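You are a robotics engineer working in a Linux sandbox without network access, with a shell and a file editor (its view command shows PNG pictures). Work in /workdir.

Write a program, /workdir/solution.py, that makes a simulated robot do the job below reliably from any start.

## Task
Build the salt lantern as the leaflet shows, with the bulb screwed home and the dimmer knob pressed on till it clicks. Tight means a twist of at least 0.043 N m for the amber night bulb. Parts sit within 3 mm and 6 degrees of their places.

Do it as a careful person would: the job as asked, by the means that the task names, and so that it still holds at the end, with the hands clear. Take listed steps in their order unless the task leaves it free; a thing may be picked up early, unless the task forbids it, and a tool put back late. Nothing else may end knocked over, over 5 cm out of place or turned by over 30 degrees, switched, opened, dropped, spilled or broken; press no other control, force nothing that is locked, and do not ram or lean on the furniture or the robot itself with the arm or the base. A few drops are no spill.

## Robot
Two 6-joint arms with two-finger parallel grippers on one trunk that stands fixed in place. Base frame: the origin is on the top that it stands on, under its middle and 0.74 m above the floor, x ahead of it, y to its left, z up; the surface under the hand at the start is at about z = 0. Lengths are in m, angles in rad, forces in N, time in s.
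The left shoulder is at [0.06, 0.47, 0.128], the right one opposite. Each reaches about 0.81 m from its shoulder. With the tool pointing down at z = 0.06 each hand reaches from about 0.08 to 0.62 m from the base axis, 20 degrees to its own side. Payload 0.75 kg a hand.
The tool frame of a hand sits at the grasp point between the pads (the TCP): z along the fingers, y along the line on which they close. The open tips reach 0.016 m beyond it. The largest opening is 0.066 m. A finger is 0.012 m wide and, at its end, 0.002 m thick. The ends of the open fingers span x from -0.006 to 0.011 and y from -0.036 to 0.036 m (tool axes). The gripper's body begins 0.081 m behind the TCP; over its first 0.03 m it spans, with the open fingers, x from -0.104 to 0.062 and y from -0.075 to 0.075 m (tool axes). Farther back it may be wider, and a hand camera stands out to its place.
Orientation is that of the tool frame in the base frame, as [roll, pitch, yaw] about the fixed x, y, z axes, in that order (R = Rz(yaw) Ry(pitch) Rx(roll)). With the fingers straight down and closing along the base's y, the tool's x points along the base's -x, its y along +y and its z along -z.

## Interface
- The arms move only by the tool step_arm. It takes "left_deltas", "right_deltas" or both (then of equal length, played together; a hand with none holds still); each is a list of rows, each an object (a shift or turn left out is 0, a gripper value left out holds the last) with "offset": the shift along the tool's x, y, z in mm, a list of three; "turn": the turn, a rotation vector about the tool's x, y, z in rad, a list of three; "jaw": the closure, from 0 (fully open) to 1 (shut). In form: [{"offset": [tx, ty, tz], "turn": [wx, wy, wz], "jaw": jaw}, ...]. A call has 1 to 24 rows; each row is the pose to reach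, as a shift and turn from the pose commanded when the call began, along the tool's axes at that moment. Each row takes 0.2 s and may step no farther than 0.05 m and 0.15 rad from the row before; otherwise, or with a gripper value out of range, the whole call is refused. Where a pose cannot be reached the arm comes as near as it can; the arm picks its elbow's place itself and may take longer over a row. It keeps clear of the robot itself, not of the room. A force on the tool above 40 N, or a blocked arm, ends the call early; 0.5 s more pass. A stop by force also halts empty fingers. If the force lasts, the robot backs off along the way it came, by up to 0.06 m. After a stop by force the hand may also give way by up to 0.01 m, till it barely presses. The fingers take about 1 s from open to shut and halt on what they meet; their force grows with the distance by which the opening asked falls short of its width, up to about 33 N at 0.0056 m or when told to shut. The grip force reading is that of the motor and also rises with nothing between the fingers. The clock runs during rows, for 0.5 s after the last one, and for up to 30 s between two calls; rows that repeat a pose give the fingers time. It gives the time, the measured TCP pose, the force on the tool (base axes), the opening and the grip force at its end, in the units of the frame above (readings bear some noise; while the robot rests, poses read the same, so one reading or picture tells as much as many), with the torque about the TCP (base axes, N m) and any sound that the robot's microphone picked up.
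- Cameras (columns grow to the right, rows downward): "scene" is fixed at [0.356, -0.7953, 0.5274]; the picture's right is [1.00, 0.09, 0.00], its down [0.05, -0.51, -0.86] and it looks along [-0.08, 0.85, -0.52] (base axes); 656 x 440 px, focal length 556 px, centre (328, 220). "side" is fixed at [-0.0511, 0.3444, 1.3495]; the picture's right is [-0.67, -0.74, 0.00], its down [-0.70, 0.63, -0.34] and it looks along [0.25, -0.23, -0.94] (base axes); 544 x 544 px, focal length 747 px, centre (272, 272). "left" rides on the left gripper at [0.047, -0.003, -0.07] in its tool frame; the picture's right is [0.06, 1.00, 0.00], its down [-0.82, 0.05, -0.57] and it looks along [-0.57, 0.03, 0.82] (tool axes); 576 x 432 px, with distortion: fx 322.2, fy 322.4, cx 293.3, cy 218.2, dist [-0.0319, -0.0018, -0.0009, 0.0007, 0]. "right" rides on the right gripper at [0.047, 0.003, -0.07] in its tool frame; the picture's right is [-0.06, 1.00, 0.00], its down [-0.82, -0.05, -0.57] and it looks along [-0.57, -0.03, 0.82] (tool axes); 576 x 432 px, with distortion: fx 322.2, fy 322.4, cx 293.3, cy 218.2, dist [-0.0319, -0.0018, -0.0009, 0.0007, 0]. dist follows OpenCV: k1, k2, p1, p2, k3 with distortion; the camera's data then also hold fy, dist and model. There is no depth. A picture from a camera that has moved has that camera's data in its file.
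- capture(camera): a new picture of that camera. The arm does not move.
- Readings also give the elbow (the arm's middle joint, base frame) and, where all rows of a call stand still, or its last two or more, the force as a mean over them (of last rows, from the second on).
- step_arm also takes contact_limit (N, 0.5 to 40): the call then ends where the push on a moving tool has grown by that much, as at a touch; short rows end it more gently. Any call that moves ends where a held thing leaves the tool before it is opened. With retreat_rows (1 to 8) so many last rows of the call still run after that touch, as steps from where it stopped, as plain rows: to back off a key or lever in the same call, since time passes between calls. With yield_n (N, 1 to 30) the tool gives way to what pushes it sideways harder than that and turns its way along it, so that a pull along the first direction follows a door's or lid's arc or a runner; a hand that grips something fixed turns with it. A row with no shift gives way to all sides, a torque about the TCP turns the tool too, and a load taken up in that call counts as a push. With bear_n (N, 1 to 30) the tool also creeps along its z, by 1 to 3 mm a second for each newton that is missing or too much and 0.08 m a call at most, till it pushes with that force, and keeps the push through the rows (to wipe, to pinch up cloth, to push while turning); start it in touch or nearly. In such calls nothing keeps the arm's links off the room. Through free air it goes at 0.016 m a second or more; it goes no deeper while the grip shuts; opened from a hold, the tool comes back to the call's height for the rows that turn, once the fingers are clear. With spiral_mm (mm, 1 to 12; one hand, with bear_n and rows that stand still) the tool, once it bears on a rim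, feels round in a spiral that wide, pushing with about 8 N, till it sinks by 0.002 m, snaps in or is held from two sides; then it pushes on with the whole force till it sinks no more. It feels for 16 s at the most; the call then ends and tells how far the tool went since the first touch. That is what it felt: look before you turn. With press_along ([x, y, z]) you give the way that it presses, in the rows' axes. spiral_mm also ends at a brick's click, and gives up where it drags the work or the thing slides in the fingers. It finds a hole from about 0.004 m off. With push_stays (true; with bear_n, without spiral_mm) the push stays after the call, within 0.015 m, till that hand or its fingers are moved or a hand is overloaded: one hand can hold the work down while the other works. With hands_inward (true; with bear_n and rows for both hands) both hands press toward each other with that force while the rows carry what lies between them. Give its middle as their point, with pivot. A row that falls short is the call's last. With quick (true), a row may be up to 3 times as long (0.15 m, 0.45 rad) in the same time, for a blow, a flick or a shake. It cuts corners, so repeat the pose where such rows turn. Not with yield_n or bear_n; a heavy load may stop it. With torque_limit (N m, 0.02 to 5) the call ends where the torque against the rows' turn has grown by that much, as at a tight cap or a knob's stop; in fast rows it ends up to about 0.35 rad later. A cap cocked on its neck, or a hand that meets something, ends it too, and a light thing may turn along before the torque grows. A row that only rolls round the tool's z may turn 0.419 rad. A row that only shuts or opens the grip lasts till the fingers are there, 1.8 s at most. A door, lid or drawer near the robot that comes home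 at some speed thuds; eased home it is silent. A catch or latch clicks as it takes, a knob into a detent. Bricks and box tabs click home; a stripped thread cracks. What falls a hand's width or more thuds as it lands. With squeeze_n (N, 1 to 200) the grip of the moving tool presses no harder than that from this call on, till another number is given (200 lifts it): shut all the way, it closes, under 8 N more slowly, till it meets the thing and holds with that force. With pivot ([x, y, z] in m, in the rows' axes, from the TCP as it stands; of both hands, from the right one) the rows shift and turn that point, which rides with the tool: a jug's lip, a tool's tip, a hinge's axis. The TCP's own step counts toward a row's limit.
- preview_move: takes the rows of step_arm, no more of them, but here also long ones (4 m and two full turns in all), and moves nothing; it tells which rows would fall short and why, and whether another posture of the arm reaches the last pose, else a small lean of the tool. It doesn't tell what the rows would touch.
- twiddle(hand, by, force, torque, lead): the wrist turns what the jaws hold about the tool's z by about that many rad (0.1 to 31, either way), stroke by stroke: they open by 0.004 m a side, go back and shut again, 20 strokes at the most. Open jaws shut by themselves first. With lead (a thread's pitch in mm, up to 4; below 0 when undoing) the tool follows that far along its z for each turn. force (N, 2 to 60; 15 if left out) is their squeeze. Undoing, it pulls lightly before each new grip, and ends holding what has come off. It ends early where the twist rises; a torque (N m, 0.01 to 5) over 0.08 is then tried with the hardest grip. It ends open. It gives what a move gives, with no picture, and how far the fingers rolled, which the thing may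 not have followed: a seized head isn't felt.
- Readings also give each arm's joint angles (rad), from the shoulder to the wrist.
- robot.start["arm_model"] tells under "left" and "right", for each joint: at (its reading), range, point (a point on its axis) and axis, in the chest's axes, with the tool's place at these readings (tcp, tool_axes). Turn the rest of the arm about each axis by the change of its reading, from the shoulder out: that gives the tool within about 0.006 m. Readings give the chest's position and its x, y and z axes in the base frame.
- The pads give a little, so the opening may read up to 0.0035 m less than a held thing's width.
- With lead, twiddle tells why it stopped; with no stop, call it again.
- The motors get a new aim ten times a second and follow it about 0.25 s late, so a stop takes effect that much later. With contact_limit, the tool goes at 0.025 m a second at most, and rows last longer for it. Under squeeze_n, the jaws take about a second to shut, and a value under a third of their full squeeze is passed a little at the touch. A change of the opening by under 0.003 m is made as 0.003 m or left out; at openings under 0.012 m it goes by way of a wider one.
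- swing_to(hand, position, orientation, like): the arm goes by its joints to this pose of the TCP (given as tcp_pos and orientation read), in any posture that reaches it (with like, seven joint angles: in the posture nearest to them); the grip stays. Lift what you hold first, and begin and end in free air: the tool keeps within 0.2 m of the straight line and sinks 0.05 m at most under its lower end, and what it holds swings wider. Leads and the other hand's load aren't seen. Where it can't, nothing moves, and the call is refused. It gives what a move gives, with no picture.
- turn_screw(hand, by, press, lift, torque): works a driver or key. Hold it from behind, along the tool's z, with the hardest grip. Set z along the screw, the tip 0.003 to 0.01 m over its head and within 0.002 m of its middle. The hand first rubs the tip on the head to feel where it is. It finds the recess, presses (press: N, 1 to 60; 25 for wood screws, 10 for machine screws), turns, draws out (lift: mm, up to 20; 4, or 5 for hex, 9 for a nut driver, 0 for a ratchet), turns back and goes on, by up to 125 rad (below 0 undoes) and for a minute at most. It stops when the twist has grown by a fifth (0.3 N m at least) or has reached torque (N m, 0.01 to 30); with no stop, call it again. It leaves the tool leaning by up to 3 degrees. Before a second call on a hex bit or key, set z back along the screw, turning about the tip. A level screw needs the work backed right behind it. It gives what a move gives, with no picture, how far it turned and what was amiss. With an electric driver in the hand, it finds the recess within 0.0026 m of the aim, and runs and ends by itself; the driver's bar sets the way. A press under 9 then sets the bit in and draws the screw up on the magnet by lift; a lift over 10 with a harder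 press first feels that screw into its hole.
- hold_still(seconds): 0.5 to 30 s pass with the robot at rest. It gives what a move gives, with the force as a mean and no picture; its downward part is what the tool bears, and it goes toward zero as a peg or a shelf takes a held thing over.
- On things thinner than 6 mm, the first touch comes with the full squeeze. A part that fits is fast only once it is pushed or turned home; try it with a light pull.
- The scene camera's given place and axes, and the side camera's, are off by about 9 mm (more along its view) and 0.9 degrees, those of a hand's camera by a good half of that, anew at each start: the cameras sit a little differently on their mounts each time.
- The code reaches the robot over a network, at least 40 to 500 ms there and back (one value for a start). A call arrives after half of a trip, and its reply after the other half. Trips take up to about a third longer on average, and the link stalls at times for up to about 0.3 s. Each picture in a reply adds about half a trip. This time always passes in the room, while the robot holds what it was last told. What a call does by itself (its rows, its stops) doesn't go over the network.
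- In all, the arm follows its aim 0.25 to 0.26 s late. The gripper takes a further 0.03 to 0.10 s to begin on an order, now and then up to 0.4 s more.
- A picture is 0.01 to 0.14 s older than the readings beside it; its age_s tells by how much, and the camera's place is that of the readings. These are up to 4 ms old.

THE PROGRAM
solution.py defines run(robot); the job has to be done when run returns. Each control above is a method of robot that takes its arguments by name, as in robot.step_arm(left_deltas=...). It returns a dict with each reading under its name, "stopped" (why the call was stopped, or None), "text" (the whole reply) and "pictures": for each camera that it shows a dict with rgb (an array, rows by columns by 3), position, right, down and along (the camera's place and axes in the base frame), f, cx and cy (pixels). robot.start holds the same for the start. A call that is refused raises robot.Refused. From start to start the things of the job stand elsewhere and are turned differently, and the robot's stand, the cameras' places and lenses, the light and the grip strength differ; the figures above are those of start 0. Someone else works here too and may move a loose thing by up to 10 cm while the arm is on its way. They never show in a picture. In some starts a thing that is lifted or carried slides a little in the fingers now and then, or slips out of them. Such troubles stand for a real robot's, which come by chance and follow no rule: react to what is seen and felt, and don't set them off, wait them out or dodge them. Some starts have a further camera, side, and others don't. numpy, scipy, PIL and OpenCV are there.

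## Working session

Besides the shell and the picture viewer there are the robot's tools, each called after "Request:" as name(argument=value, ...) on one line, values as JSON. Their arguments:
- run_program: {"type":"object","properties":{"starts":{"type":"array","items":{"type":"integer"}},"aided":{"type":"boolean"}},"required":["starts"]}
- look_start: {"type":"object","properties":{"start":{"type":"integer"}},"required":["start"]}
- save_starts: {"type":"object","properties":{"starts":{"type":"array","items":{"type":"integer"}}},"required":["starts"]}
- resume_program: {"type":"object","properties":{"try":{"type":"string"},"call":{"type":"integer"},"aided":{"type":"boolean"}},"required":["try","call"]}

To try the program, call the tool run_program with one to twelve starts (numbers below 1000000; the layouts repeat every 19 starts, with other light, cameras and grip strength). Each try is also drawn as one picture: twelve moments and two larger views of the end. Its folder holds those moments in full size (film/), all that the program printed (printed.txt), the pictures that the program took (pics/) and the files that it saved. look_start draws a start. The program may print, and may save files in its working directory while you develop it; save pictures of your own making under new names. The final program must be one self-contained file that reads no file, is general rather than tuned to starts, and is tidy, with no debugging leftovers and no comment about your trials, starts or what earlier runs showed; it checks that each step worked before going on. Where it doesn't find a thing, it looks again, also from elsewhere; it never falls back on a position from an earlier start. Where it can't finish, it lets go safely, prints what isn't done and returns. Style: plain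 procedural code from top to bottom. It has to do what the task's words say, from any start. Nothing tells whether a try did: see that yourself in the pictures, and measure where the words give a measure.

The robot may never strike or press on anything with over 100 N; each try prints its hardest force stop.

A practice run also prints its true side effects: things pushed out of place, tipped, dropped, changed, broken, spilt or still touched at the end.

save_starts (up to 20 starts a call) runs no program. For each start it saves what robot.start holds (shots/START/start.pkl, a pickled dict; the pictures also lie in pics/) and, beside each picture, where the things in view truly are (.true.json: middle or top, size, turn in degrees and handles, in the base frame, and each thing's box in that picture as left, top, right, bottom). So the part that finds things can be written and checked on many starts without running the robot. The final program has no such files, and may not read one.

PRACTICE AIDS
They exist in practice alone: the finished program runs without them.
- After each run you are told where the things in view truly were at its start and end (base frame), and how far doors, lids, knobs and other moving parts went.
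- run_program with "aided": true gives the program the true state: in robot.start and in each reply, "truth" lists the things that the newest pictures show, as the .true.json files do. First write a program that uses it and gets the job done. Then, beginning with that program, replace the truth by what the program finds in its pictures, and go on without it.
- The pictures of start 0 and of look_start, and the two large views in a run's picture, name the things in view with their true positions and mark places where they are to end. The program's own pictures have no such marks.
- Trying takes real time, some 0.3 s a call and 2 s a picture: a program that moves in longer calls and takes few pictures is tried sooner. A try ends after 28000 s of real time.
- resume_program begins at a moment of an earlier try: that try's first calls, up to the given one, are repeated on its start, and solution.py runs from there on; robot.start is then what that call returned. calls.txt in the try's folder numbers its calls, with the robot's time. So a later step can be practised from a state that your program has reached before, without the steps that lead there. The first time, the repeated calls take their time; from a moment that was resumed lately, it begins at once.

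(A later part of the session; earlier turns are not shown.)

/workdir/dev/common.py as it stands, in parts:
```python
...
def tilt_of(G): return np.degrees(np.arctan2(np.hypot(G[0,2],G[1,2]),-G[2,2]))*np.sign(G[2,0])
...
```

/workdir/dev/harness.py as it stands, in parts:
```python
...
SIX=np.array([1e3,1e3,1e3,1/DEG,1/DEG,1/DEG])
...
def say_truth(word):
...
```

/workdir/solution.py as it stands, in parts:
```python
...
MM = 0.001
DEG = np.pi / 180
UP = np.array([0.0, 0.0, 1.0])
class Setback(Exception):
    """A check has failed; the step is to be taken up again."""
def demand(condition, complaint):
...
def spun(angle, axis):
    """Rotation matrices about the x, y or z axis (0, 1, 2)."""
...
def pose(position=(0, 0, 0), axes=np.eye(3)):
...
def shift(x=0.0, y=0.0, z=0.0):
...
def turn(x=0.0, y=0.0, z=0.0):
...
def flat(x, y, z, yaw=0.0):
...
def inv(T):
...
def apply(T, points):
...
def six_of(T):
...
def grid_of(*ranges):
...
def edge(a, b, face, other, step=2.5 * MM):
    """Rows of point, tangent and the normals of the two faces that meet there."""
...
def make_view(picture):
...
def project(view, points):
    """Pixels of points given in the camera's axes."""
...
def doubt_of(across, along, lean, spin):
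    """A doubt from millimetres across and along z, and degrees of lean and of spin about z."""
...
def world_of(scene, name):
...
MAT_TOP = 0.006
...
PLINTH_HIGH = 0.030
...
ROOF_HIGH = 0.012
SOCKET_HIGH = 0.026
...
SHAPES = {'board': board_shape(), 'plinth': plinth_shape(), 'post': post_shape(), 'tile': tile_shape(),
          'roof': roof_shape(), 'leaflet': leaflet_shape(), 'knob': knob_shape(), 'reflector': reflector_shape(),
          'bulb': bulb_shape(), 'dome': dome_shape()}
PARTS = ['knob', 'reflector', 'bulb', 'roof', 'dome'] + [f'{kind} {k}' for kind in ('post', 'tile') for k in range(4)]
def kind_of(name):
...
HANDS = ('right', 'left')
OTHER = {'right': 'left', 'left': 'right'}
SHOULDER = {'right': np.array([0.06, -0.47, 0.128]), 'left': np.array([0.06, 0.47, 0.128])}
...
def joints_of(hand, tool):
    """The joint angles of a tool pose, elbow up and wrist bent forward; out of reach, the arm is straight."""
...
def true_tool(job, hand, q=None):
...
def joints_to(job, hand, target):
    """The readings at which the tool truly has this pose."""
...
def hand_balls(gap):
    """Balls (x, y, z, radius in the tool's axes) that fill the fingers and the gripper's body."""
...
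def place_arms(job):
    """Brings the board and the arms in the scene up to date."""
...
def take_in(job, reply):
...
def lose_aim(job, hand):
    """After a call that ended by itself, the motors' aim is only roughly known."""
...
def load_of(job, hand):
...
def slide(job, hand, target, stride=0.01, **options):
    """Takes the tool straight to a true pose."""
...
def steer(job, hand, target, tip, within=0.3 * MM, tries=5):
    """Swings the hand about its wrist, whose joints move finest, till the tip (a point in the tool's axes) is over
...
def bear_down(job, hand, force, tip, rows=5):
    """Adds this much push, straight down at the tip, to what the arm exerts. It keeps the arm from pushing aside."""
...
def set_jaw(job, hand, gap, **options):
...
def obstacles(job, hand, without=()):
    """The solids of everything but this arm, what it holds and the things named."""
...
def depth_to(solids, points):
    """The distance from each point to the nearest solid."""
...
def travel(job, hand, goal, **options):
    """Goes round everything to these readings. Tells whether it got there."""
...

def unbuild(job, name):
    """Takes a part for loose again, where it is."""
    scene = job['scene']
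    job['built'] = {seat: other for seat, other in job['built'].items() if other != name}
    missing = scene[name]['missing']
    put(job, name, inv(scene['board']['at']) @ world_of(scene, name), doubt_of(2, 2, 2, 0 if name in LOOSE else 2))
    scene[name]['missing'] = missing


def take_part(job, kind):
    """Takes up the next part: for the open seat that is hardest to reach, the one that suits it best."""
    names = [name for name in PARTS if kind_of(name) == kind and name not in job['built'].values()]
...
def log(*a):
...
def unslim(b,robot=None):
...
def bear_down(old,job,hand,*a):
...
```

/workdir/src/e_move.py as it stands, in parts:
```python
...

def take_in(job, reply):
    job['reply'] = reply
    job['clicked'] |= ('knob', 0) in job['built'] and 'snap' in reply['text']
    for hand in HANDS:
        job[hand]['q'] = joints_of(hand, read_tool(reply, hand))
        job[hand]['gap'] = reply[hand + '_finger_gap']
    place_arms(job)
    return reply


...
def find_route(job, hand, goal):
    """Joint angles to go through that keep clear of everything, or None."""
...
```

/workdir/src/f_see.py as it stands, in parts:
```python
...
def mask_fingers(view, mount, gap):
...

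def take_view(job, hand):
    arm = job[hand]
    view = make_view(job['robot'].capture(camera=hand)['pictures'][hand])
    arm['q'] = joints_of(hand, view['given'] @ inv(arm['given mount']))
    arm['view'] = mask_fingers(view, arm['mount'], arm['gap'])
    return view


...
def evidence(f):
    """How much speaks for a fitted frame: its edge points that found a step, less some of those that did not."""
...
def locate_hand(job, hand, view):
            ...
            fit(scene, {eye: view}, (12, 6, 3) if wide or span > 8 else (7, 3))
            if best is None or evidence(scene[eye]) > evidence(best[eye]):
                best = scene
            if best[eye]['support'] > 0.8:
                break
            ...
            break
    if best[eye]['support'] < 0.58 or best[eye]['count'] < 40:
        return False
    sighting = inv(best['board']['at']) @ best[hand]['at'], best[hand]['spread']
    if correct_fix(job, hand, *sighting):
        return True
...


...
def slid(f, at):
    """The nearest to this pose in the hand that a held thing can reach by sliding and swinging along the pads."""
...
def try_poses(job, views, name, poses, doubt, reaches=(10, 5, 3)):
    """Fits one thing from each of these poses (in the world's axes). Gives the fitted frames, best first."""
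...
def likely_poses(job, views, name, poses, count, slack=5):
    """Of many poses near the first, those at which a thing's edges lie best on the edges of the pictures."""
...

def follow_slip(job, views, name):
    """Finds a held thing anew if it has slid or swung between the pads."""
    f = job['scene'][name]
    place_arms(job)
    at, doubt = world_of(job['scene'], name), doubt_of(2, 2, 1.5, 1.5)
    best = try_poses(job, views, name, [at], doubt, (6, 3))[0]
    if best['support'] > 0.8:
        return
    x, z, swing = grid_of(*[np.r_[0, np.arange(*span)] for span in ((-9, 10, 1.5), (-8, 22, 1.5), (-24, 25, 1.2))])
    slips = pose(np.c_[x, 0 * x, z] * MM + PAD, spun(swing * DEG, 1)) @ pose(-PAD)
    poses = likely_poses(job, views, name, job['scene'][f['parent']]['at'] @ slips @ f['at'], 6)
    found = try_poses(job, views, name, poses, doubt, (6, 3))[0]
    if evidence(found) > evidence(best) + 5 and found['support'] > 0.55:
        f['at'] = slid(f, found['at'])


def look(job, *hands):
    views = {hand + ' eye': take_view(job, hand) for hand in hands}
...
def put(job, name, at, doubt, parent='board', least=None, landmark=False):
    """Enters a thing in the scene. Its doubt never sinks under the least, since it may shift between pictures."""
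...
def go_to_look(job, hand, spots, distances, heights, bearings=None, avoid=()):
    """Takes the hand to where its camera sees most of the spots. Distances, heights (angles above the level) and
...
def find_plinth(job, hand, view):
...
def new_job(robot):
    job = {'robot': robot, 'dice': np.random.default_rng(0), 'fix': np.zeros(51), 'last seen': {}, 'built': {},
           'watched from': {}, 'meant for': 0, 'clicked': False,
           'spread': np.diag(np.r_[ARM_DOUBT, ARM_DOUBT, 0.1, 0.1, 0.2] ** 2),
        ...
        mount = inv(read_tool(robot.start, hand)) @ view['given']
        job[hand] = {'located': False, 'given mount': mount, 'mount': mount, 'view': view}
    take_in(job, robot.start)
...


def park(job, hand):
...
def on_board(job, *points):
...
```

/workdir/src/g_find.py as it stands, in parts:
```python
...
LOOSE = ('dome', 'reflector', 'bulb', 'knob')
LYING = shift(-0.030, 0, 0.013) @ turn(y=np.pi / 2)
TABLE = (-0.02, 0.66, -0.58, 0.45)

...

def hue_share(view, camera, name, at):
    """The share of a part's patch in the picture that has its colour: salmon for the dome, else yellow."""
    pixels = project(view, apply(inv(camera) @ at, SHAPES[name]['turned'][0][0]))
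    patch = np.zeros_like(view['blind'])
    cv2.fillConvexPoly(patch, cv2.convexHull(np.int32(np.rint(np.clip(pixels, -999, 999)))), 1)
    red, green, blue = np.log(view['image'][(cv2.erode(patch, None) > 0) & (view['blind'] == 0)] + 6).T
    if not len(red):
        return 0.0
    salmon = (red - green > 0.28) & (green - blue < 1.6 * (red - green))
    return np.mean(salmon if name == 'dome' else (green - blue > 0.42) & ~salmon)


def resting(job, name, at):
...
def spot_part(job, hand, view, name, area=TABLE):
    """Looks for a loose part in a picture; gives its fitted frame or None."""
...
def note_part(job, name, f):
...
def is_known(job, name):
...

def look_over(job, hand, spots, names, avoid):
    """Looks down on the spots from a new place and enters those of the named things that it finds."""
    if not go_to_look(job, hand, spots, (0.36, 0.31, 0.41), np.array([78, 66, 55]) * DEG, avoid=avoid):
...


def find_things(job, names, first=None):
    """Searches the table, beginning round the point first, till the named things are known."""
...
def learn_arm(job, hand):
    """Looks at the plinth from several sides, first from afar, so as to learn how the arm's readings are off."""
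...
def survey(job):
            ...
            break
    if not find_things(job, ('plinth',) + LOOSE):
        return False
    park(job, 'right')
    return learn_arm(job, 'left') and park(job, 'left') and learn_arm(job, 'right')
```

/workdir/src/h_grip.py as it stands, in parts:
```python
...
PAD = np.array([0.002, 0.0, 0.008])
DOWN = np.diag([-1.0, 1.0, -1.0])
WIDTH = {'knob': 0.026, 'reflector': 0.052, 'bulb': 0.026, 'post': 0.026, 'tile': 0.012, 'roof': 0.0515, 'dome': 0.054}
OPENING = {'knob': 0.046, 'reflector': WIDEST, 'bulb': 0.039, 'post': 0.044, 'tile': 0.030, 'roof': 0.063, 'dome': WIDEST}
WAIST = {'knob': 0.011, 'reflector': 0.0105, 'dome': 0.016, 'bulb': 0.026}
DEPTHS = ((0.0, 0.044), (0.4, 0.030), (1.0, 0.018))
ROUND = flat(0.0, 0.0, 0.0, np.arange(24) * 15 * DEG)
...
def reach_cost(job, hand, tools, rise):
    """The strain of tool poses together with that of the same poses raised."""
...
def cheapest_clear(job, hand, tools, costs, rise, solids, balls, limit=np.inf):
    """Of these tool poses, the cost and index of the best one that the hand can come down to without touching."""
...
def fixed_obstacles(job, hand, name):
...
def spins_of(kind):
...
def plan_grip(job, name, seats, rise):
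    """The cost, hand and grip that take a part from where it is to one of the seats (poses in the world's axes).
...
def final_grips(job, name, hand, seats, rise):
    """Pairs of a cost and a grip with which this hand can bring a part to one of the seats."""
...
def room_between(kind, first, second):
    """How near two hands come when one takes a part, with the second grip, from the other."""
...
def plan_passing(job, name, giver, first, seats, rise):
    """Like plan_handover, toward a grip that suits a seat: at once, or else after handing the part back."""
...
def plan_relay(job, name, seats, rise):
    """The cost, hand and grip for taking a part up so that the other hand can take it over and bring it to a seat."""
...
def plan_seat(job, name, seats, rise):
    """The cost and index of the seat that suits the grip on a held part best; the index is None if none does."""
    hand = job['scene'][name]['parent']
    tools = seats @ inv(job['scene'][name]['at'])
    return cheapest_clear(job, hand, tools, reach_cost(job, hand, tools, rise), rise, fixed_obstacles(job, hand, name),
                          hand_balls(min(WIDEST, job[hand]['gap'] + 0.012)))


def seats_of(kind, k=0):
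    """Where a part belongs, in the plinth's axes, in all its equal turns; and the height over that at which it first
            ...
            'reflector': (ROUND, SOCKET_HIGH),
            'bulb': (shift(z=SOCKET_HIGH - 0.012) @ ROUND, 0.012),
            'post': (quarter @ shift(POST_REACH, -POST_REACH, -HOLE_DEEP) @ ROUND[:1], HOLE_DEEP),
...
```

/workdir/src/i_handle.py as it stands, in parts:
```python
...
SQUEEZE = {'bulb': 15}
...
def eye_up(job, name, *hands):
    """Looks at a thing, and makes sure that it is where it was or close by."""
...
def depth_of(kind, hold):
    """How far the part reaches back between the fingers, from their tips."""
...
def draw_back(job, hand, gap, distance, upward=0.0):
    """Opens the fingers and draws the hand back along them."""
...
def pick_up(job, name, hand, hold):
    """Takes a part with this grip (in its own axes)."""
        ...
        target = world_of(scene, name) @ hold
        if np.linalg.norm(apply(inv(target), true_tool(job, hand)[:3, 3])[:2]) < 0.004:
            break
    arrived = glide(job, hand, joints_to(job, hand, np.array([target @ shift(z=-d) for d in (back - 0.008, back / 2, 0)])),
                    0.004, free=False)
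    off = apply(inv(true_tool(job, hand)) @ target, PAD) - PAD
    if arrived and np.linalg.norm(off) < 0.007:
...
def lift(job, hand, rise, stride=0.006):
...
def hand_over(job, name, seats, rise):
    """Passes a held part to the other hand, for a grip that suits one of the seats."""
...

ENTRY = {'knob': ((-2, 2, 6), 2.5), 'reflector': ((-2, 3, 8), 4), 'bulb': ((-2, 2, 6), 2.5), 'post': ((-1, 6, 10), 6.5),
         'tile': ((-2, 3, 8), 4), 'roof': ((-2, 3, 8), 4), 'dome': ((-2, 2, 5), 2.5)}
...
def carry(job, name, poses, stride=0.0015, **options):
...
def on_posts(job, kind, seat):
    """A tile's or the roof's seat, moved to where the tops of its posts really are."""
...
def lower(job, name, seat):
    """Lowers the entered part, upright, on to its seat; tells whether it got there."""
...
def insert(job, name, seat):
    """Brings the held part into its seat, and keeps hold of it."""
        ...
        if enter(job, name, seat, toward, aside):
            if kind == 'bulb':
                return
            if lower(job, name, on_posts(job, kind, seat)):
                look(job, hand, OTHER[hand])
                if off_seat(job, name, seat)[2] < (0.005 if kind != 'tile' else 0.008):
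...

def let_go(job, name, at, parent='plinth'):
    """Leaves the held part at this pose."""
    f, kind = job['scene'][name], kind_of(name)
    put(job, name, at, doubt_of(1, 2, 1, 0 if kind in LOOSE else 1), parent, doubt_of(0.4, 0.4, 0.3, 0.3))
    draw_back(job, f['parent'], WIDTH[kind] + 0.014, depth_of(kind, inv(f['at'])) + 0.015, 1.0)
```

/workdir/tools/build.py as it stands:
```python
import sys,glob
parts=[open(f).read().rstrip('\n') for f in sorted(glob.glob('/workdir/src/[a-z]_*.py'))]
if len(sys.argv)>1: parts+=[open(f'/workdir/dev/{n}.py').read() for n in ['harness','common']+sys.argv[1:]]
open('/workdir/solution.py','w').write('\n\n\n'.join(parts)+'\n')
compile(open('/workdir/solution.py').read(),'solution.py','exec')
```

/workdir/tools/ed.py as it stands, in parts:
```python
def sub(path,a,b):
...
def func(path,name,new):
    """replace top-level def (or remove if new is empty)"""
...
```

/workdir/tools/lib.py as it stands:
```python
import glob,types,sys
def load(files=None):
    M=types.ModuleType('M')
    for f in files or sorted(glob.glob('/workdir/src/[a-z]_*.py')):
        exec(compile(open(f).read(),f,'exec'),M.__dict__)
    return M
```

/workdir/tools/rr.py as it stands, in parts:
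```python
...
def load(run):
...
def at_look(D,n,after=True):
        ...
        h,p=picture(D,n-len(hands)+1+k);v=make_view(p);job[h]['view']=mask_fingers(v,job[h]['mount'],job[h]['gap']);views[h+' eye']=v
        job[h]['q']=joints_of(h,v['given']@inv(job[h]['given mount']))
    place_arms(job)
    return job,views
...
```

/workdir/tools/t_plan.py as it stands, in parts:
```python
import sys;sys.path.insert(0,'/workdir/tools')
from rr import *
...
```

View /workdir/v/a.png

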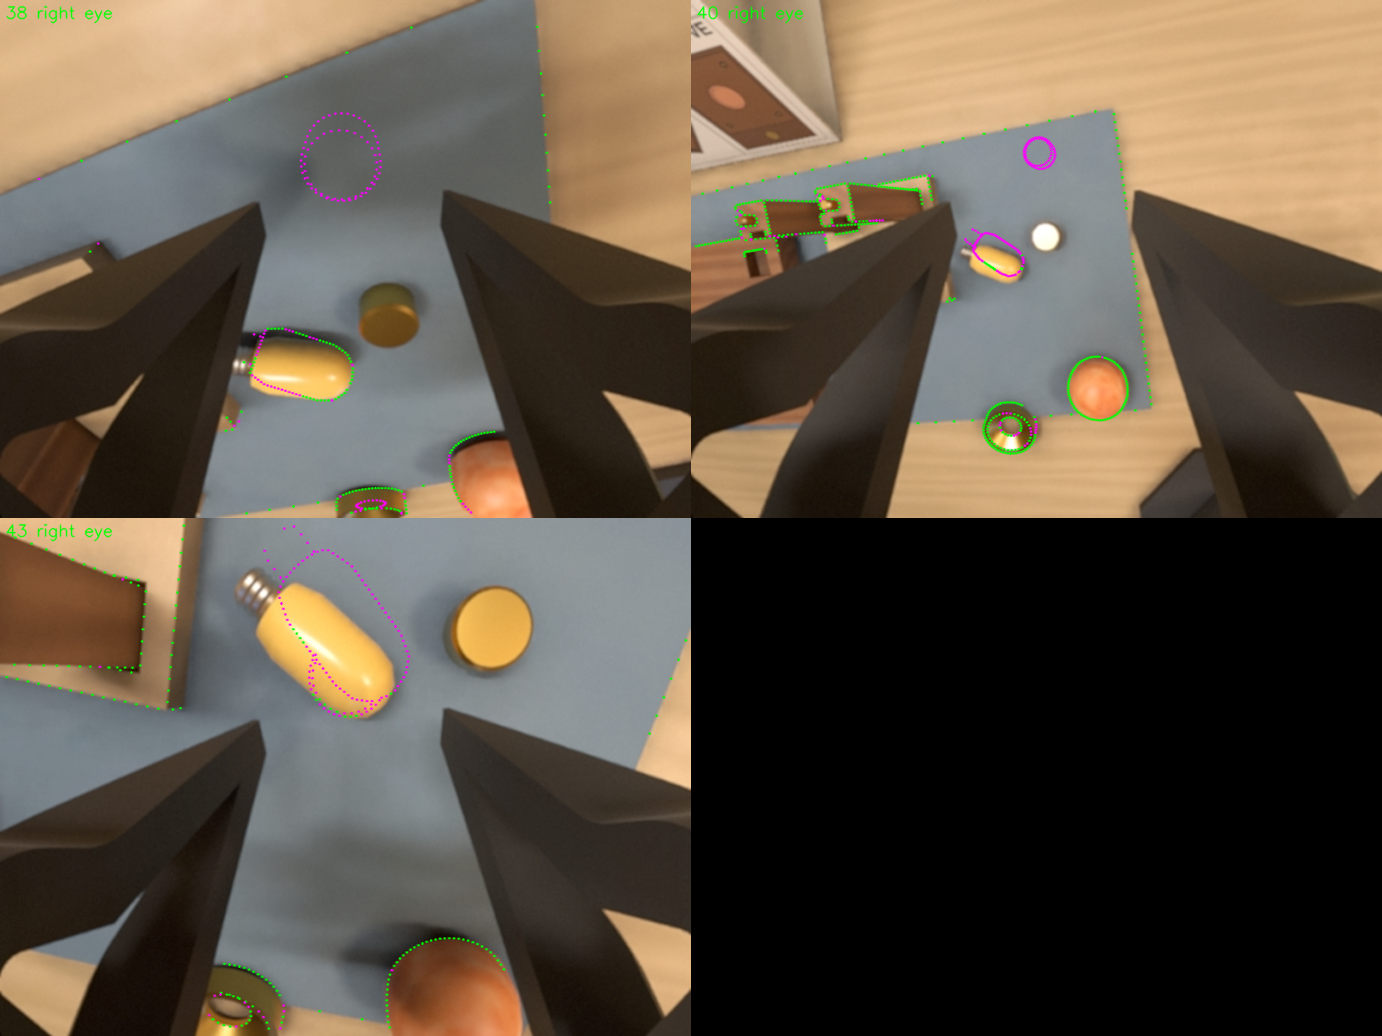

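```bash
cd /workdir && cat > /tmp/p1.py <<'E'
import sys;sys.path.insert(0,'/workdir/tools')
from ed import *
# joint angles always come from the readings
func('src/f_see.py','take_view','''
def take_view(job, hand):
    arm = job[hand]
    arm['view'] = mask_fingers(make_view(job['robot'].capture(camera=hand)['pictures'][hand]), arm['mount'], arm['gap'])
    return arm['view']
''')
sub('tools/rr.py',"        job[h]['q']=joints_of(h,v['given']@inv(job[h]['given mount']))\n","        job[h]['q']=unslim(b)[h]['q']\n")
sub('src/f_see.py',"job[hand] = {'located': False, 'given mount': mount, 'mount': mount, 'view': view}","job[hand] = {'located': False, 'given mount': mount, 'mount': mount, 'view': view}")
func('src/f_see.py','follow_slip','''
def follow_slip(job, views, name):
    """Finds a held thing anew if it has slid or swung between the pads."""
    f = job['scene'][name]
    place_arms(job)
    at, doubt = f['at'], doubt_of(2, 2, 1.5, 1.5)
    best = try_poses(job, views, name, [world_of(job['scene'], name)], doubt, (6, 3))[0]
    for enough, swings in ((0.8, (-24, 25, 1.2)), (0.55, (-100, 101, 2))):
        if best['support'] > enough or best['count'] < 12:
            break
        x, z, swing = grid_of(*[np.r_[0, np.arange(*span)] for span in ((-9, 10, 1.5), (-8, 22, 1.5), swings)])
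        slips = pose(np.c_[x, 0 * x, z] * MM + PAD, spun(swing * DEG, 1)) @ pose(-PAD)
        poses = likely_poses(job, views, name, job['scene'][f['parent']]['at'] @ slips @ at, 6)
        found = try_poses(job, views, name, poses, doubt, (6, 3))[0]
        if evidence(found) > evidence(best) + 5 and found['support'] > 0.55:
            best, f['at'] = found, slid(f, found['at'])
''')
sub('src/f_see.py',"'watched from': {}, 'meant for': 0, 'clicked': False,","'watched from': {}, 'meant for': 0, 'clicked': False, 'tight': False, 'jammed': False,")
# finding
func('src/g_find.py','hue_share','''
def hue_share(view, camera, name, at):
    """The share of a part's patch in the picture that has its colour (salmon for the dome, else yellow) or glares."""
    pixels = project(view, apply(inv(camera) @ at, SHAPES[name]['turned'][0][0]))
    patch = np.zeros_like(view['blind'])
    cv2.fillConvexPoly(patch, cv2.convexHull(np.int32(np.rint(np.clip(pixels, -999, 999)))), 1)
    red, green, blue = np.log(view['image'][(cv2.erode(patch, None) > 0) & (view['blind'] == 0)] + 6).T
    if not len(red):
        return 0.0
    salmon = (red - green > 0.28) & (green - blue < 1.6 * (red - green))
    return np.mean(salmon if name == 'dome' else (green - blue > 0.42) & ~salmon | (green > np.log(235)))
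''')
func('src/g_find.py','resting','''
def level_at(job, point):
    """The height of what lies under a point, and how far the point is inside the mat's edge."""
    scene = job['scene']
    if 'plinth' in scene:
        x, y, _ = apply(inv(world_of(scene, 'plinth')), point)
        if abs(x) < 0.082 and abs(y + 0.018) < 0.1:
            return MAT_TOP + PLINTH_HIGH, 1.0
    x, y, _ = apply(inv(scene['board']['at']), point)
    inside = min(0.140 - abs(x), 0.420 - abs(y))
    return MAT_TOP * (inside > 0), inside


def resting(job, name, at):
    """A pose found for a part, set down on what lies under it, and the doubt about that."""
    middle = apply(at, (0, 0, 0.030 if name == 'bulb' else 0))
    level, inside = level_at(job, middle)
    astride = -0.030 < inside < 0.008
    if name == 'bulb':
        return (flat(*middle[:2], level, np.arctan2(at[1, 2], at[0, 2])) @ LYING,
                np.array([(3 if astride else 0.7) * MM, 5 * MM, 5 * MM, 15 * DEG, (8 if astride else 2) * DEG, 0]))
    if astride:
        return shift(*middle[:2], 0.004), doubt_of(5, 2, 7, 0)
    return shift(*middle[:2], level), doubt_of(5, 0.5, 1, 0)
''')
func('src/g_find.py','look_over','''
def is_lost(job, name):
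    return not is_known(job, name) and name not in job['built'].values() and name not in (load_of(job, hand) for hand in HANDS)


def look_over(job, hand, spots, avoid):
    """Looks down on the spots from a new place and enters the lost things that it finds, the larger ones first."""
    if not go_to_look(job, hand, spots, (0.36, 0.31, 0.41), np.array([78, 66, 55]) * DEG, avoid=avoid):
        return
    view = look(job, hand)[hand + ' eye']
    avoid.append(world_of(job['scene'], hand + ' eye')[:3, 3])
    if is_lost(job, 'plinth'):
        find_plinth(job, hand, view)
    for name in LOOSE:
        found = is_lost(job, name) and spot_part(job, hand, view, name)
        if found:
            note_part(job, name, found)
''')
sub('src/g_find.py',"look_over(job, hand, spots, names, avoid)\n    return","look_over(job, hand, spots, avoid)\n    return")
# grips
sub('src/h_grip.py',"WAIST = {'knob': 0.011, 'reflector': 0.0105, 'dome': 0.016, 'bulb': 0.026}","WAIST = {'knob': 0.012, 'reflector': 0.0105, 'dome': 0.018, 'bulb': 0.026}")
sub('src/h_grip.py',"    tools = seats @ inv(job['scene'][name]['at'])\n","    tools = shift(z=0.004) @ seats @ inv(job['scene'][name]['at'])\n")
sub('src/h_grip.py',"'bulb': (shift(z=SOCKET_HIGH - 0.012) @ ROUND, 0.012)","'bulb': (shift(z=SOCKET_HIGH - 0.014) @ ROUND, 0.014)")
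sub('src/i_handle.py',"ENTRY = {'knob': ((-2, 2, 6), 2.5),","ENTRY = {'knob': ((-2, 1, 4), 1.8),")
sub('src/i_handle.py',"""        if np.linalg.norm(apply(inv(target), true_tool(job, hand)[:3, 3])[:2]) < 0.004:
            break
""","""        if np.linalg.norm(apply(inv(target), true_tool(job, hand)[:3, 3])[:2]) < 0.004:
            break
    scene[name]['missing'] = scene[name]['count'] > 30 and scene[name]['support'] < 0.62
    demand(not scene[name]['missing'], f'what lies there does not look like the {kind}')
""")
sub('src/i_handle.py',"""            if kind == 'bulb':
                return
""","""            if kind == 'bulb':
                carry(job, name, [seat @ shift(z=entry - 0.008)], free=False)
                return
""")
func('src/i_handle.py','let_go','''
def let_go(job, name, at, parent='plinth'):
    """Leaves the held part at this pose."""
    f, kind = job['scene'][name], kind_of(name)
    put(job, name, at, doubt_of(1, 2, 1, 0 if kind in LOOSE else 1), parent, doubt_of(0.4, 0.4, 0.3, 0.3))
    draw_back(job, f['parent'], WIDTH[kind] + 0.014, depth_of(kind, inv(f['at'])) + 0.015, 1.0)


def free_places(job, hand, reach):
    """Level places on the mat and the table with this much room round them."""
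    solids = obstacles(job, hand)
    places = []
    for point in on_board(job, *np.column_stack(grid_of(np.arange(-0.26, 0.12, 0.025), np.arange(-0.38, 0.39, 0.025), [0.0]))):
        level, inside = level_at(job, point)
        if reach < abs(inside) < 0.5 and depth_to(solids[solids[:, 2] + solids[:, 14] > 0.01], point[None] + 0.015 * UP)[0] > reach + 0.035:
            places.append(point + level * UP)
    return np.reshape(places, (-1, 3))


def set_aside(job, name):
    """Puts the held part down on a free place, if possible the right way up."""
    scene, kind = job['scene'], kind_of(name)
    hand = scene[name]['parent']
    places = free_places(job, hand, {'post': 0.03, 'tile': 0.05, 'roof': 0.09}.get(kind, 0.025))
    rests = np.array([spin @ rest @ roll for rest in RESTS[kind] for spin in ROUND[::2]
                      for roll in (spins_of(kind)[::3] if abs(rest[2, 2]) < 0.5 else ROUND[:1])])
    poses = (pose(places)[:, None] @ rests).reshape(-1, 4, 4)
    tools = shift(z=0.003) @ poses @ inv(scene[name]['at'])
    costs = (reach_cost(job, hand, tools, 0.03) + 6 * np.abs(poses[:, 2, 2] - RESTS[kind][0][2, 2])
             + 20 * np.linalg.norm(poses[:, :2, 3] - (0.27, 0.25 * np.sign(SHOULDER[hand][1])), axis=1) + 3 * (1 + tools[:, 2, 2]))
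    costs[np.argsort(costs)[600:]] = np.inf
    _, i = cheapest_clear(job, hand, tools, costs, 0.03, fixed_obstacles(job, hand, name), hand_balls(OPENING[kind]))
    demand(i is not None and park(job, OTHER[hand]) and travel(job, hand, joints_to(job, hand, shift(z=0.03) @ tools[i])),
           f'there is no place to put the {kind} down')
    look(job, hand)
    down = inv(world_of(scene, 'plinth')) @ np.array([shift(z=z) @ poses[i] for z in (0.008, -0.001)])
    carry(job, name, down, 0.003, free=False, rest=2)
    let_go(job, name, inv(scene['board']['at']) @ poses[i], 'board')
    unbuild(job, name)
''')
sub('src/g_find.py',"TABLE = (","""RESTS = {'knob': [shift(), shift(z=0.016) @ turn(x=np.pi), shift(-0.008, 0, 0.0129) @ turn(y=np.pi / 2)],
         'reflector': [shift(), shift(z=0.012) @ turn(x=np.pi)], 'bulb': [LYING], 'dome': [shift()],
         'post': [shift()] + [shift(-0.060, 0, 0.013) @ turn(y=np.pi / 2) @ turn(z=k * np.pi / 2) for k in range(4)],
         'tile': [shift(), shift(-0.050, 0, 0.006) @ turn(y=np.pi / 2)], 'roof': [shift(), shift(z=ROOF_HIGH) @ turn(x=np.pi)]}
TABLE = (""")
E
python3 /tmp/p1.py && cat > src/j_steps.py <<'E'
# ---------------------------------------------------------------- the steps

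COUNT = {'knob': 1, 'reflector': 1, 'bulb': 1, 'post': 4, 'tile': 4, 'roof': 1, 'dome': 1}
TIP = np.array([0.0025, 0.0, 0.016])
TIGHT = 0.065
PITCH = 2.8


def open_seats(job, kind):
    return [k for k in range(COUNT[kind]) if (kind, k) not in job['built']]


def world_seats(job, kind, k):
    """A seat's equal poses in the world's axes, and the height from which a part is brought down to it."""
    seats, entry = seats_of(kind, k)
    return world_of(job['scene'], 'plinth') @ seats, entry + 0.012


def find_again(job, name):
    """Searches for a part that is gone, beginning where it was last seen."""
    last = world_of(job['scene'], name) if name in job['scene'] else job['last seen'][name]
    return not is_lost(job, name) or find_things(job, [name], last[:3, 3])


def take_part(job, kind):
    """Takes up the next part: for the open seat that is hardest to reach, the one that suits it best."""
    if kind == 'bulb' and kind in job['scene']:
        job['scene'][kind]['missing'] = True
    for name in LOOSE:
        find_again(job, name)
    names = [name for name in PARTS if kind_of(name) == kind and name not in job['built'].values() and is_known(job, name)]
    demand(names, f'the {kind} is not to be found')
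    plans = [min([(*plan_grip(job, name, *world_seats(job, kind, k)), name, k) for name in names], key=lambda plan: plan[0])
             for k in open_seats(job, kind)]
    cost, hand, hold, name, k = max(plans, key=lambda plan: plan[0])
    if cost > 6:
        cost, hand, hold = min((cost, hand, hold), plan_relay(job, name, *world_seats(job, kind, k)), key=lambda plan: plan[0])
    demand(hand, f'the {kind} lies where the hands cannot take it')
    park(job, OTHER[hand])
    pick_up(job, name, hand, hold)
    job['meant for'] = k
    lift(job, hand, 0.03)
    look(job, hand)
    return name


def seat_for(job, name):
    """The number and pose of an open seat that the held part can be brought to with the present grip, or None."""
    kind = kind_of(name)
    if kind == 'bulb' and job['scene'][name]['at'][2, 2] > -np.cos(7 * DEG):
        return None
    options = [(*plan_seat(job, name, *world_seats(job, kind, k)), k) for k in open_seats(job, kind)]
    cost, i, k = min(options, key=lambda option: option[0] - 3 * (option[2] == job['meant for']))
    return (k, seats_of(kind, k)[0][i]) if cost < 8 else None


def turn_bulb(job, hand, angle):
    """Turns the bulb between the fingers by this angle at most; tells whether the twist rose."""
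    reply = take_in(job, job['robot'].twiddle(hand=hand, by=angle, force=SQUEEZE['bulb'], torque=TIGHT,
                                              lead=PITCH * np.sign(angle)))
    lose_aim(job, hand)
    return 'twist' in str(reply['stopped'])


def off_home(job, name, seat):
    """How far a part that was let go is from its seat: sideways, above, and in lean."""
    off = six_of(inv(seat) @ job['scene'][name]['at'])
    return np.linalg.norm(off[:2]), off[2], np.linalg.norm(off[3:5])


def build_in(job, kind):
    """Brings one part of this kind to its seat. The bulb gets its first turn."""
    scene = job['scene']
    name = load_of(job, 'left') or load_of(job, 'right') or take_part(job, kind)
    for _ in range(2):
        if not seat_for(job, name):
            hand_over(job, name, *world_seats(job, kind, job['meant for']))
    demand(seat_for(job, name), f'no grip was found that suits the {kind}')
    (k, seat), hand = seat_for(job, name), scene[name]['parent']
    insert(job, name, seat)
    if kind == 'bulb':
        park(job, OTHER[hand])
        turn_bulb(job, hand, 2 * np.pi)
    let_go(job, name, seat @ shift(z=0.005 * (kind == 'bulb')))
    job['built'][kind, k] = name
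    look(job, hand, OTHER[hand])
    aside, above, lean = off_home(job, name, seat)
    if scene[name]['missing'] or aside > 0.004 or above > (0.011 if kind == 'bulb' else 0.004) or lean > 6 * DEG:
        unbuild(job, name)
        raise Setback(f'the {kind} is not home')


def come_over(job, name, point, aims, costs, gap):
    """Brings the hand that suits best over a point of a part and looks at it; gives that hand and the best of the aims
    (tool poses from the point)."""
    tools, options = pose(apply(world_of(job['scene'], name), point)) @ aims, []
    for hand in HANDS:
        totals = costs + reach_cost(job, hand, tools, 0.03) + 0.3 * np.abs(joints_to(job, hand, tools) - job[hand]['q']).sum(1)
        options.append((*cheapest_clear(job, hand, tools, totals, 0.03, fixed_obstacles(job, hand, name), hand_balls(gap)), hand))
    _, i, hand = min(options, key=lambda option: option[0])
    demand(i is not None and park(job, OTHER[hand]), f'the {name} is out of reach')
    set_jaw(job, hand, gap, squeeze_n=200)
    demand(travel(job, hand, joints_to(job, hand, shift(z=0.02 + gap / 2) @ tools[i])), f'there is no way to the {name}')
    eye_up(job, name, hand)
    return hand, aims[i]


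def press_knob(job):
    """Presses the knob with the shut fingertips, ever harder, till it clicks."""
    tilts = np.repeat([0, -12, 12, -24, 24], len(ROUND)) * DEG
    aims = np.tile(ROUND, (5, 1, 1)) @ pose(axes=DOWN @ spun(tilts, 1)) @ pose(-TIP)
    hand, aim = come_over(job, 'knob', 0.016 * UP, aims, 8 * tilts ** 2, 0.0)
    target = pose(apply(world_of(job['scene'], 'knob'), 0.016 * UP)) @ aim
    slide(job, hand, shift(z=0.004) @ target, 0.004)
    steer(job, hand, target, TIP)
    slide(job, hand, shift(z=-0.002) @ target, 0.0015, free=False)
    for _ in range(8):
        if job['clicked'] or job['reply'][hand + '_force'][2] > 31 or not bear_down(job, hand, 5, TIP):
            break
    lift(job, hand, 0.03)
    demand(job['clicked'], 'the knob did not click')


def tighten_bulb(job):
    """Screws the bulb down till it is tight, and looks whether it is home. If it jammed before, it is first turned back."""
    scene, seat = job['scene'], seats_of('bulb')[0][0]
    aims = ROUND @ pose(PAD[2] * UP, DOWN)
    rolls = [np.abs(joints_to(job, hand, world_of(scene, 'bulb') @ aims)[:, 5]) for hand in HANDS]
    hand, aim = come_over(job, 'bulb', 0.041 * UP, aims, 0.5 * np.minimum(*rolls), OPENING['bulb'])
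    axis = world_of(scene, 'plinth') @ shift(z=scene['bulb']['at'][2, 3] + 0.041)
    target = pose(axis[:3, 3]) @ aim
    slide(job, hand, shift(z=0.01) @ target, 0.005)
    slide(job, hand, target, 0.003)
    steer(job, hand, target, PAD * UP, 0.5 * MM)
    if job['jammed']:
        turn_bulb(job, hand, -3.0)
    risen = turn_bulb(job, hand, 12.0) or turn_bulb(job, hand, 12.0)
    put(job, 'bulb', seat, doubt_of(0.5, 3, 0.5, 0), 'plinth', doubt_of(0.3, 0.3, 0.3, 0))
    draw_back(job, hand, OPENING['bulb'], 0.04)
    go_to_look(job, OTHER[hand], apply(world_of(scene, 'bulb'), np.outer((0.015, 0.04, 0.06), UP)), (0.2, 0.25), np.array([30, 40]) * DEG)
    eye_up(job, 'bulb', OTHER[hand], hand)
    job['tight'] = risen and off_home(job, 'bulb', seat)[1] < 0.002
    job['jammed'] = risen and not job['tight']
    demand(job['tight'], 'the bulb is not screwed home')


def whats_left(job):
    """The steps that are not done, in the leaflet's order."""
    steps = []
    for kind in COUNT:
        steps += [kind] * len(open_seats(job, kind))
        steps += ['pressing the knob'] * (kind == 'knob' and not job['clicked'])
        steps += ['tightening the bulb'] * (kind == 'bulb' and not job['tight'])
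    return steps


def do_step(job, step):
    demand(find_again(job, 'plinth'), 'the plinth is not to be found')
    if step == 'pressing the knob':
        press_knob(job)
    elif step == 'tightening the bulb':
        tighten_bulb(job)
    else:
        build_in(job, step)


def attempt(job, action, *arguments):
    """Tells whether an action went through."""
    try:
        action(job, *arguments)
    except (Setback, job['robot'].Refused) as setback:
        print(f'Setback: {setback}.')
        return False
    return True


def run(robot):
    job = new_job(robot)
    setbacks = 0 if attempt(job, survey) else np.inf
    while whats_left(job) and setbacks < 9:
        setbacks = 0 if attempt(job, do_step, whats_left(job)[0]) else setbacks + 1
        held = load_of(job, 'left') or load_of(job, 'right')
        if held and (setbacks == 9 or (setbacks % 3 == 0 and kind_of(held) != 'tile')):
            attempt(job, set_aside, held)
    for hand in HANDS:
        attempt(job, park, hand)
    print('Not done: ' + ', '.join(whats_left(job)) + '.' if whats_left(job) else 'The lantern is built.')
E
cat > /tmp/p2.py <<'E'
import sys;sys.path.insert(0,'/workdir/tools')
from ed import *
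sub('src/i_handle.py',"def free_places(",'''def unbuild(job, name):
    """Takes a part for loose again, where it is."""
    scene = job['scene']
    job['built'] = {seat: other for seat, other in job['built'].items() if other != name}
    missing = scene[name]['missing']
    put(job, name, inv(scene['board']['at']) @ world_of(scene, name), doubt_of(2, 2, 2, 0 if name in LOOSE else 2),
        least=doubt_of(2, 1, 2, 0 if name in LOOSE else 2))
    scene[name]['missing'] = missing


def free_places(''')
sub('src/g_find.py',"""    else:
        return False
    put(job, 'leaflet'""","""    demand('board' in scene, 'the board is not to be found')
    put(job, 'leaflet'""")
sub('src/g_find.py',"""    if not find_things(job, ('plinth',) + LOOSE):
        return False
    park(job, 'right')
    return learn_arm(job, 'left') and park(job, 'left') and learn_arm(job, 'right')""","""    demand(find_things(job, ('plinth',) + LOOSE), 'not all of the kit is to be found')
    for hand in ('left', 'right'):
        park(job, OTHER[hand])
        demand(learn_arm(job, hand), f'the {hand} camera does not find the kit')""")
E
python3 /tmp/p2.py; cat tools/t_plan.py; python3 tools/build.py && python3 -m pyflakes solution.py 2>&1 | head
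```

```text
import sys;sys.path.insert(0,'/workdir/tools')
from rr import *
import types
from table import truth
def true_job(i):
    s=pickle.load(open(f'shots/{i}/start.pkl','rb'));job=new_job(types.SimpleNamespace(start=s));del job['scene']['unknown']
    T={t['name'].split()[-1]:t for t in truth(i)};b=T['board'];B=flat(*b['centre'][:2],0,b['yaw']*DEG+np.pi/2);stock_board(job,B)
    t=T['plinth'];put(job,'plinth',inv(B)@flat(*t['centre'][:2],.036,t['yaw']*DEG)@shift(0,.018,0),0)
    t=T['leaflet'];put(job,'leaflet',inv(B)@flat(*t['centre'][:2],0,t['yaw']*DEG+np.pi/2)@shift(-.0965),0);job['scene']['leaflet']['margin']=.005
    for n in LOOSE:
        t=T[n];put(job,n,inv(B)@(flat(*t['centre'][:2],t['centre'][2]-.013,t['yaw']*DEG+np.pi*(i%2))@LYING if n=='bulb' else shift(*t['centre'][:2],max(0,t['foot_top_z'][0])+.004*(t['tilt']>0))),0)
    place_arms(job);return job
def tilt(G): return np.degrees(np.arctan2(G[2,0],-G[2,2]))
if __name__=='__main__':
  for i in range(19):
    job=true_job(i);sc=job['scene'];P=world_of(sc,'plinth');out=f'{i:2d}';t=time.time()
    for kind in('knob','reflector','bulb','post','tile','roof','dome'):
        todo=list(range(4)) if kind in('post','tile') else [0]
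        while todo:
            names=[n for n in sc if kind_of(n)==kind and sc[n]['parent']=='board']
            opts=[min([plan_grip(job,n,P@seats_of(kind,k)[0],seats_of(kind,k)[1]+.012)+(n,k) for n in names],key=lambda o:o[0]) for k in todo]
            c,h,G,n,k=max(opts,key=lambda o:o[0]);todo.remove(k)
            out+=f" {kind[:3]}:{c:.1f}{h[0] if h else '-'}{tilt(G) if h else 0:.0f}";put(job,n,seats_of(kind,k)[0][0],0,'plinth')
    print(out,f'{time.time()-t:.1f}s',flush=True)
python3.13: No module named pyflakes
```

```bash
cd /workdir && cat > /tmp/p3.py <<'E'
import sys;sys.path.insert(0,'/workdir/tools')
from ed import *
sub('src/e_move.py',"    job['clicked'] |= ('knob', 0) in job['built'] and 'snap' in reply['text']\n","    listen(job, reply)\n")
sub('src/e_move.py',"def take_in(job, reply):",'''def listen(job, reply):
    job['clicked'] |= 'snap' in reply['text']
    return reply


def take_in(job, reply):''')
func('src/f_see.py','take_view','''
def take_view(job, hand):
    arm, reply = job[hand], listen(job, job['robot'].capture(camera=hand))
    arm['view'] = mask_fingers(make_view(reply['pictures'][hand]), arm['mount'], arm['gap'])
    return arm['view']
''')
sub('src/i_handle.py',"            if lower(job, name, on_posts(job, kind, seat)):\n","            if lower(job, name, on_posts(job, kind, seat)) or (kind == 'knob' and job['clicked']):\n")
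sub('src/i_handle.py',"""    missing = scene[name]['missing']
    put(job, name, inv""","""    job['clicked'] &= name != 'knob'
    missing = scene[name]['missing']
    put(job, name, inv""")
sub('src/j_steps.py',"""    eye_up(job, name, hand)
    return hand, aims[i]""","""    try:
        eye_up(job, name, hand)
    except Setback:
        unbuild(job, name)
        raise
    return hand, aims[i]""")
E
python3 /tmp/p3.py; python3 - <<'E'
import pickle
s=pickle.load(open('/workdir/shots/0/start.pkl','rb'));print('snap' in s['text'], s['text'][:300])
E
cat > /tmp/q5.py <<'E'
import sys;sys.path.insert(0,'/workdir/tools')
from rr import *
n,b=pickle.load(open('runs/019_start5/marks.pkl','rb'))['step 2'];job=unslim(b);f=job['scene']['knob']
print(f['parent'],six_of(f['at'])*SIX)
seats=world_seats(job,'knob',0)
for h in HANDS: print(h,[round(c,1) for c,_ in final_grips(job,'knob',h,*seats)])
t=time.time();r=plan_passing(job,'knob','left',inv(f['at']),*seats);print(r[0],time.time()-t)
if r[1] is not None:
    print(tilt_of(r[2]) if 0 else r[2],r[1]);print(find_route(job,'left',joints_to(job,'left',r[1])))
for c,h in final_grips(job,'knob','right',*seats): print(c,max(room_between('knob',inv(f['at']),s@h) for s in ROUND[::2]))
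print(len(free_places(job,'left',.025)))
E
python3 /tmp/q5.py
```

```text
False time: 0.0
left_tcp_pos: [0.3213, 0.1451, 0.247]
left_orientation: [3.131, -0.009, 3.138]
left_force: [0.8, -0.2, 0.1]
left_wrist_torque: [-0.01, 0.0, -0.01]
left_finger_gap: 0.066
left_gripper_force: 0.0
left_joint angles: [0.894, 0.216, 0.0, 1.227, 0.0, 1.714, 0.888]
left_elbow: [0.1371, 0.375, 0.4
left [ -7.7  -0.    1.4 -31.3  54.2 -54.2]
right [np.float64(0.2), np.float64(0.2), np.float64(0.2), np.float64(0.6), np.float64(0.6), np.float64(1.4), np.float64(1.4), np.float64(2.6), np.float64(2.6)]
left [np.float64(0.2), np.float64(0.2), np.float64(0.3), np.float64(0.6), np.float64(0.6), np.float64(1.4), np.float64(1.4), np.float64(2.6), np.float64(2.6)]
1.8483250903980164 0.7087020874023438
[[-0.9  0.5  0.   0. ]
 [ 0.5  0.9  0.  -0. ]
 [ 0.   0.  -1.   0. ]
 [ 0.   0.   0.   1. ]] [[-0.  -0.3  0.9  0.2]
 [-0.3 -0.9 -0.3  0.1]
 [ 0.9 -0.3 -0.1  0.1]
 [ 0.   0.   0.   1. ]]
[array([-1.2,  0.1,  1.3, -0.2,  1.4, -1.3]), array([-1.7,  0.2,  2.3,  1.6,  1.4,  1.1]), array([-1.7,  0.2,  2.3,  1.7,  1.4,  0.9])]
0.1533508327228824 0.008851113566939224
0.16000000000000003 0.00838559835181496
0.16000000000000003 0.007893000362475781
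0.6400000000000001 0.007148118475340264
0.6405573407909408 0.007340939136516352
1.44 0.006420286504617162
1.4404565574514727 0.006420286504617173
2.5600000000000005 0.005672036531400822
2.5600000000000005 0.004849283143939159
61
```

```bash
cd /workdir && cat > tools/lint.py <<'E'
import ast,builtins,sys,symtable
src=open('/workdir/solution.py').read();top=symtable.symtable(src,'s','exec')
defined={s.get_name() for s in top.get_symbols() if s.is_assigned() or s.is_imported() or s.is_namespace()}
used=set()
def walk(t):
    for s in t.get_symbols():
        if s.is_referenced() and s.is_global(): used.add(s.get_name())
        if t.get_type()=='function' and s.is_local() and not s.is_referenced() and not s.get_name().startswith(('_','.')) and not any(s.get_name() in [x.get_name() for x in c.get_symbols()] for c in t.get_children()): print('unused',t.get_name(),s.get_name())
    for c in t.get_children(): walk(c)
walk(top)
print('undefined',used-defined-set(dir(builtins)));print('unused globals',defined-used-{'run'})
print('long lines',[i+1 for i,l in enumerate(src.split('\n')) if len(l)>135],'lines',src.count('\n'))
E
python3 tools/build.py && python3 tools/lint.py
cat > dev/full.py <<'E'
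E
cat >> dev/common.py <<'E'
@spy
def set_aside(old,job,name):
    log('ASIDE',name)
    try: old(job,name)
    except Setback as e: log('SETBACK aside',e);raise
@spy
def tighten_bulb(old,job):
    try: old(job)
    finally: log('   bulb',np.array(off_home(job,'bulb',seats_of('bulb')[0][0]))*(1e3,1e3,1/DEG));say_truth('bulb')
@spy
def note_part(old,job,name,f):
    old(job,name,f);log('FOUND',name,world_of(job['scene'],name)[:3,3]*1e3,f"{f['support']:.2f}/{f['count']}")
E
sed -i "s/extra=\[l for l in out\['text'\].split('\\\\n') if not l.startswith((/&/" dev/harness.py; python3 tools/build.py full
```

```text
unused rectangle x
unused rectangle y
unused rectangle wide
unused rectangle deep
unused pit z
unused pit step
unused lathe x
unused lathe y
unused lathe angle
unused visible_edges camera
unused camera_guesses back
unused camera_guesses normals
unused search view
unused search camera
unused search z
unused search slack
unused leaflet_shape face
unused hand_shape gap
unused slopes_of measure
unused slopes_of q
unused bear_down give
unused obstacles T
unused obstacles wider
unused clearances elbow
unused clearances wrist
unused raised inward
unused find_plinth at
unused is_taken name
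unused find_things board
unused any_grips tilts
unused fixed_obstacles name
unused swept hold
unused swept balls
unused plan_passing lasts
unused depth_of solids
unused rim_of half
unused way_in entry
unused way_in corner
unused way_in axis
unused open_seats job
undefined set()
unused globals {'lean_of', 'on_level'}
long lines [1895, 1969, 2043, 2213] lines 2260
```

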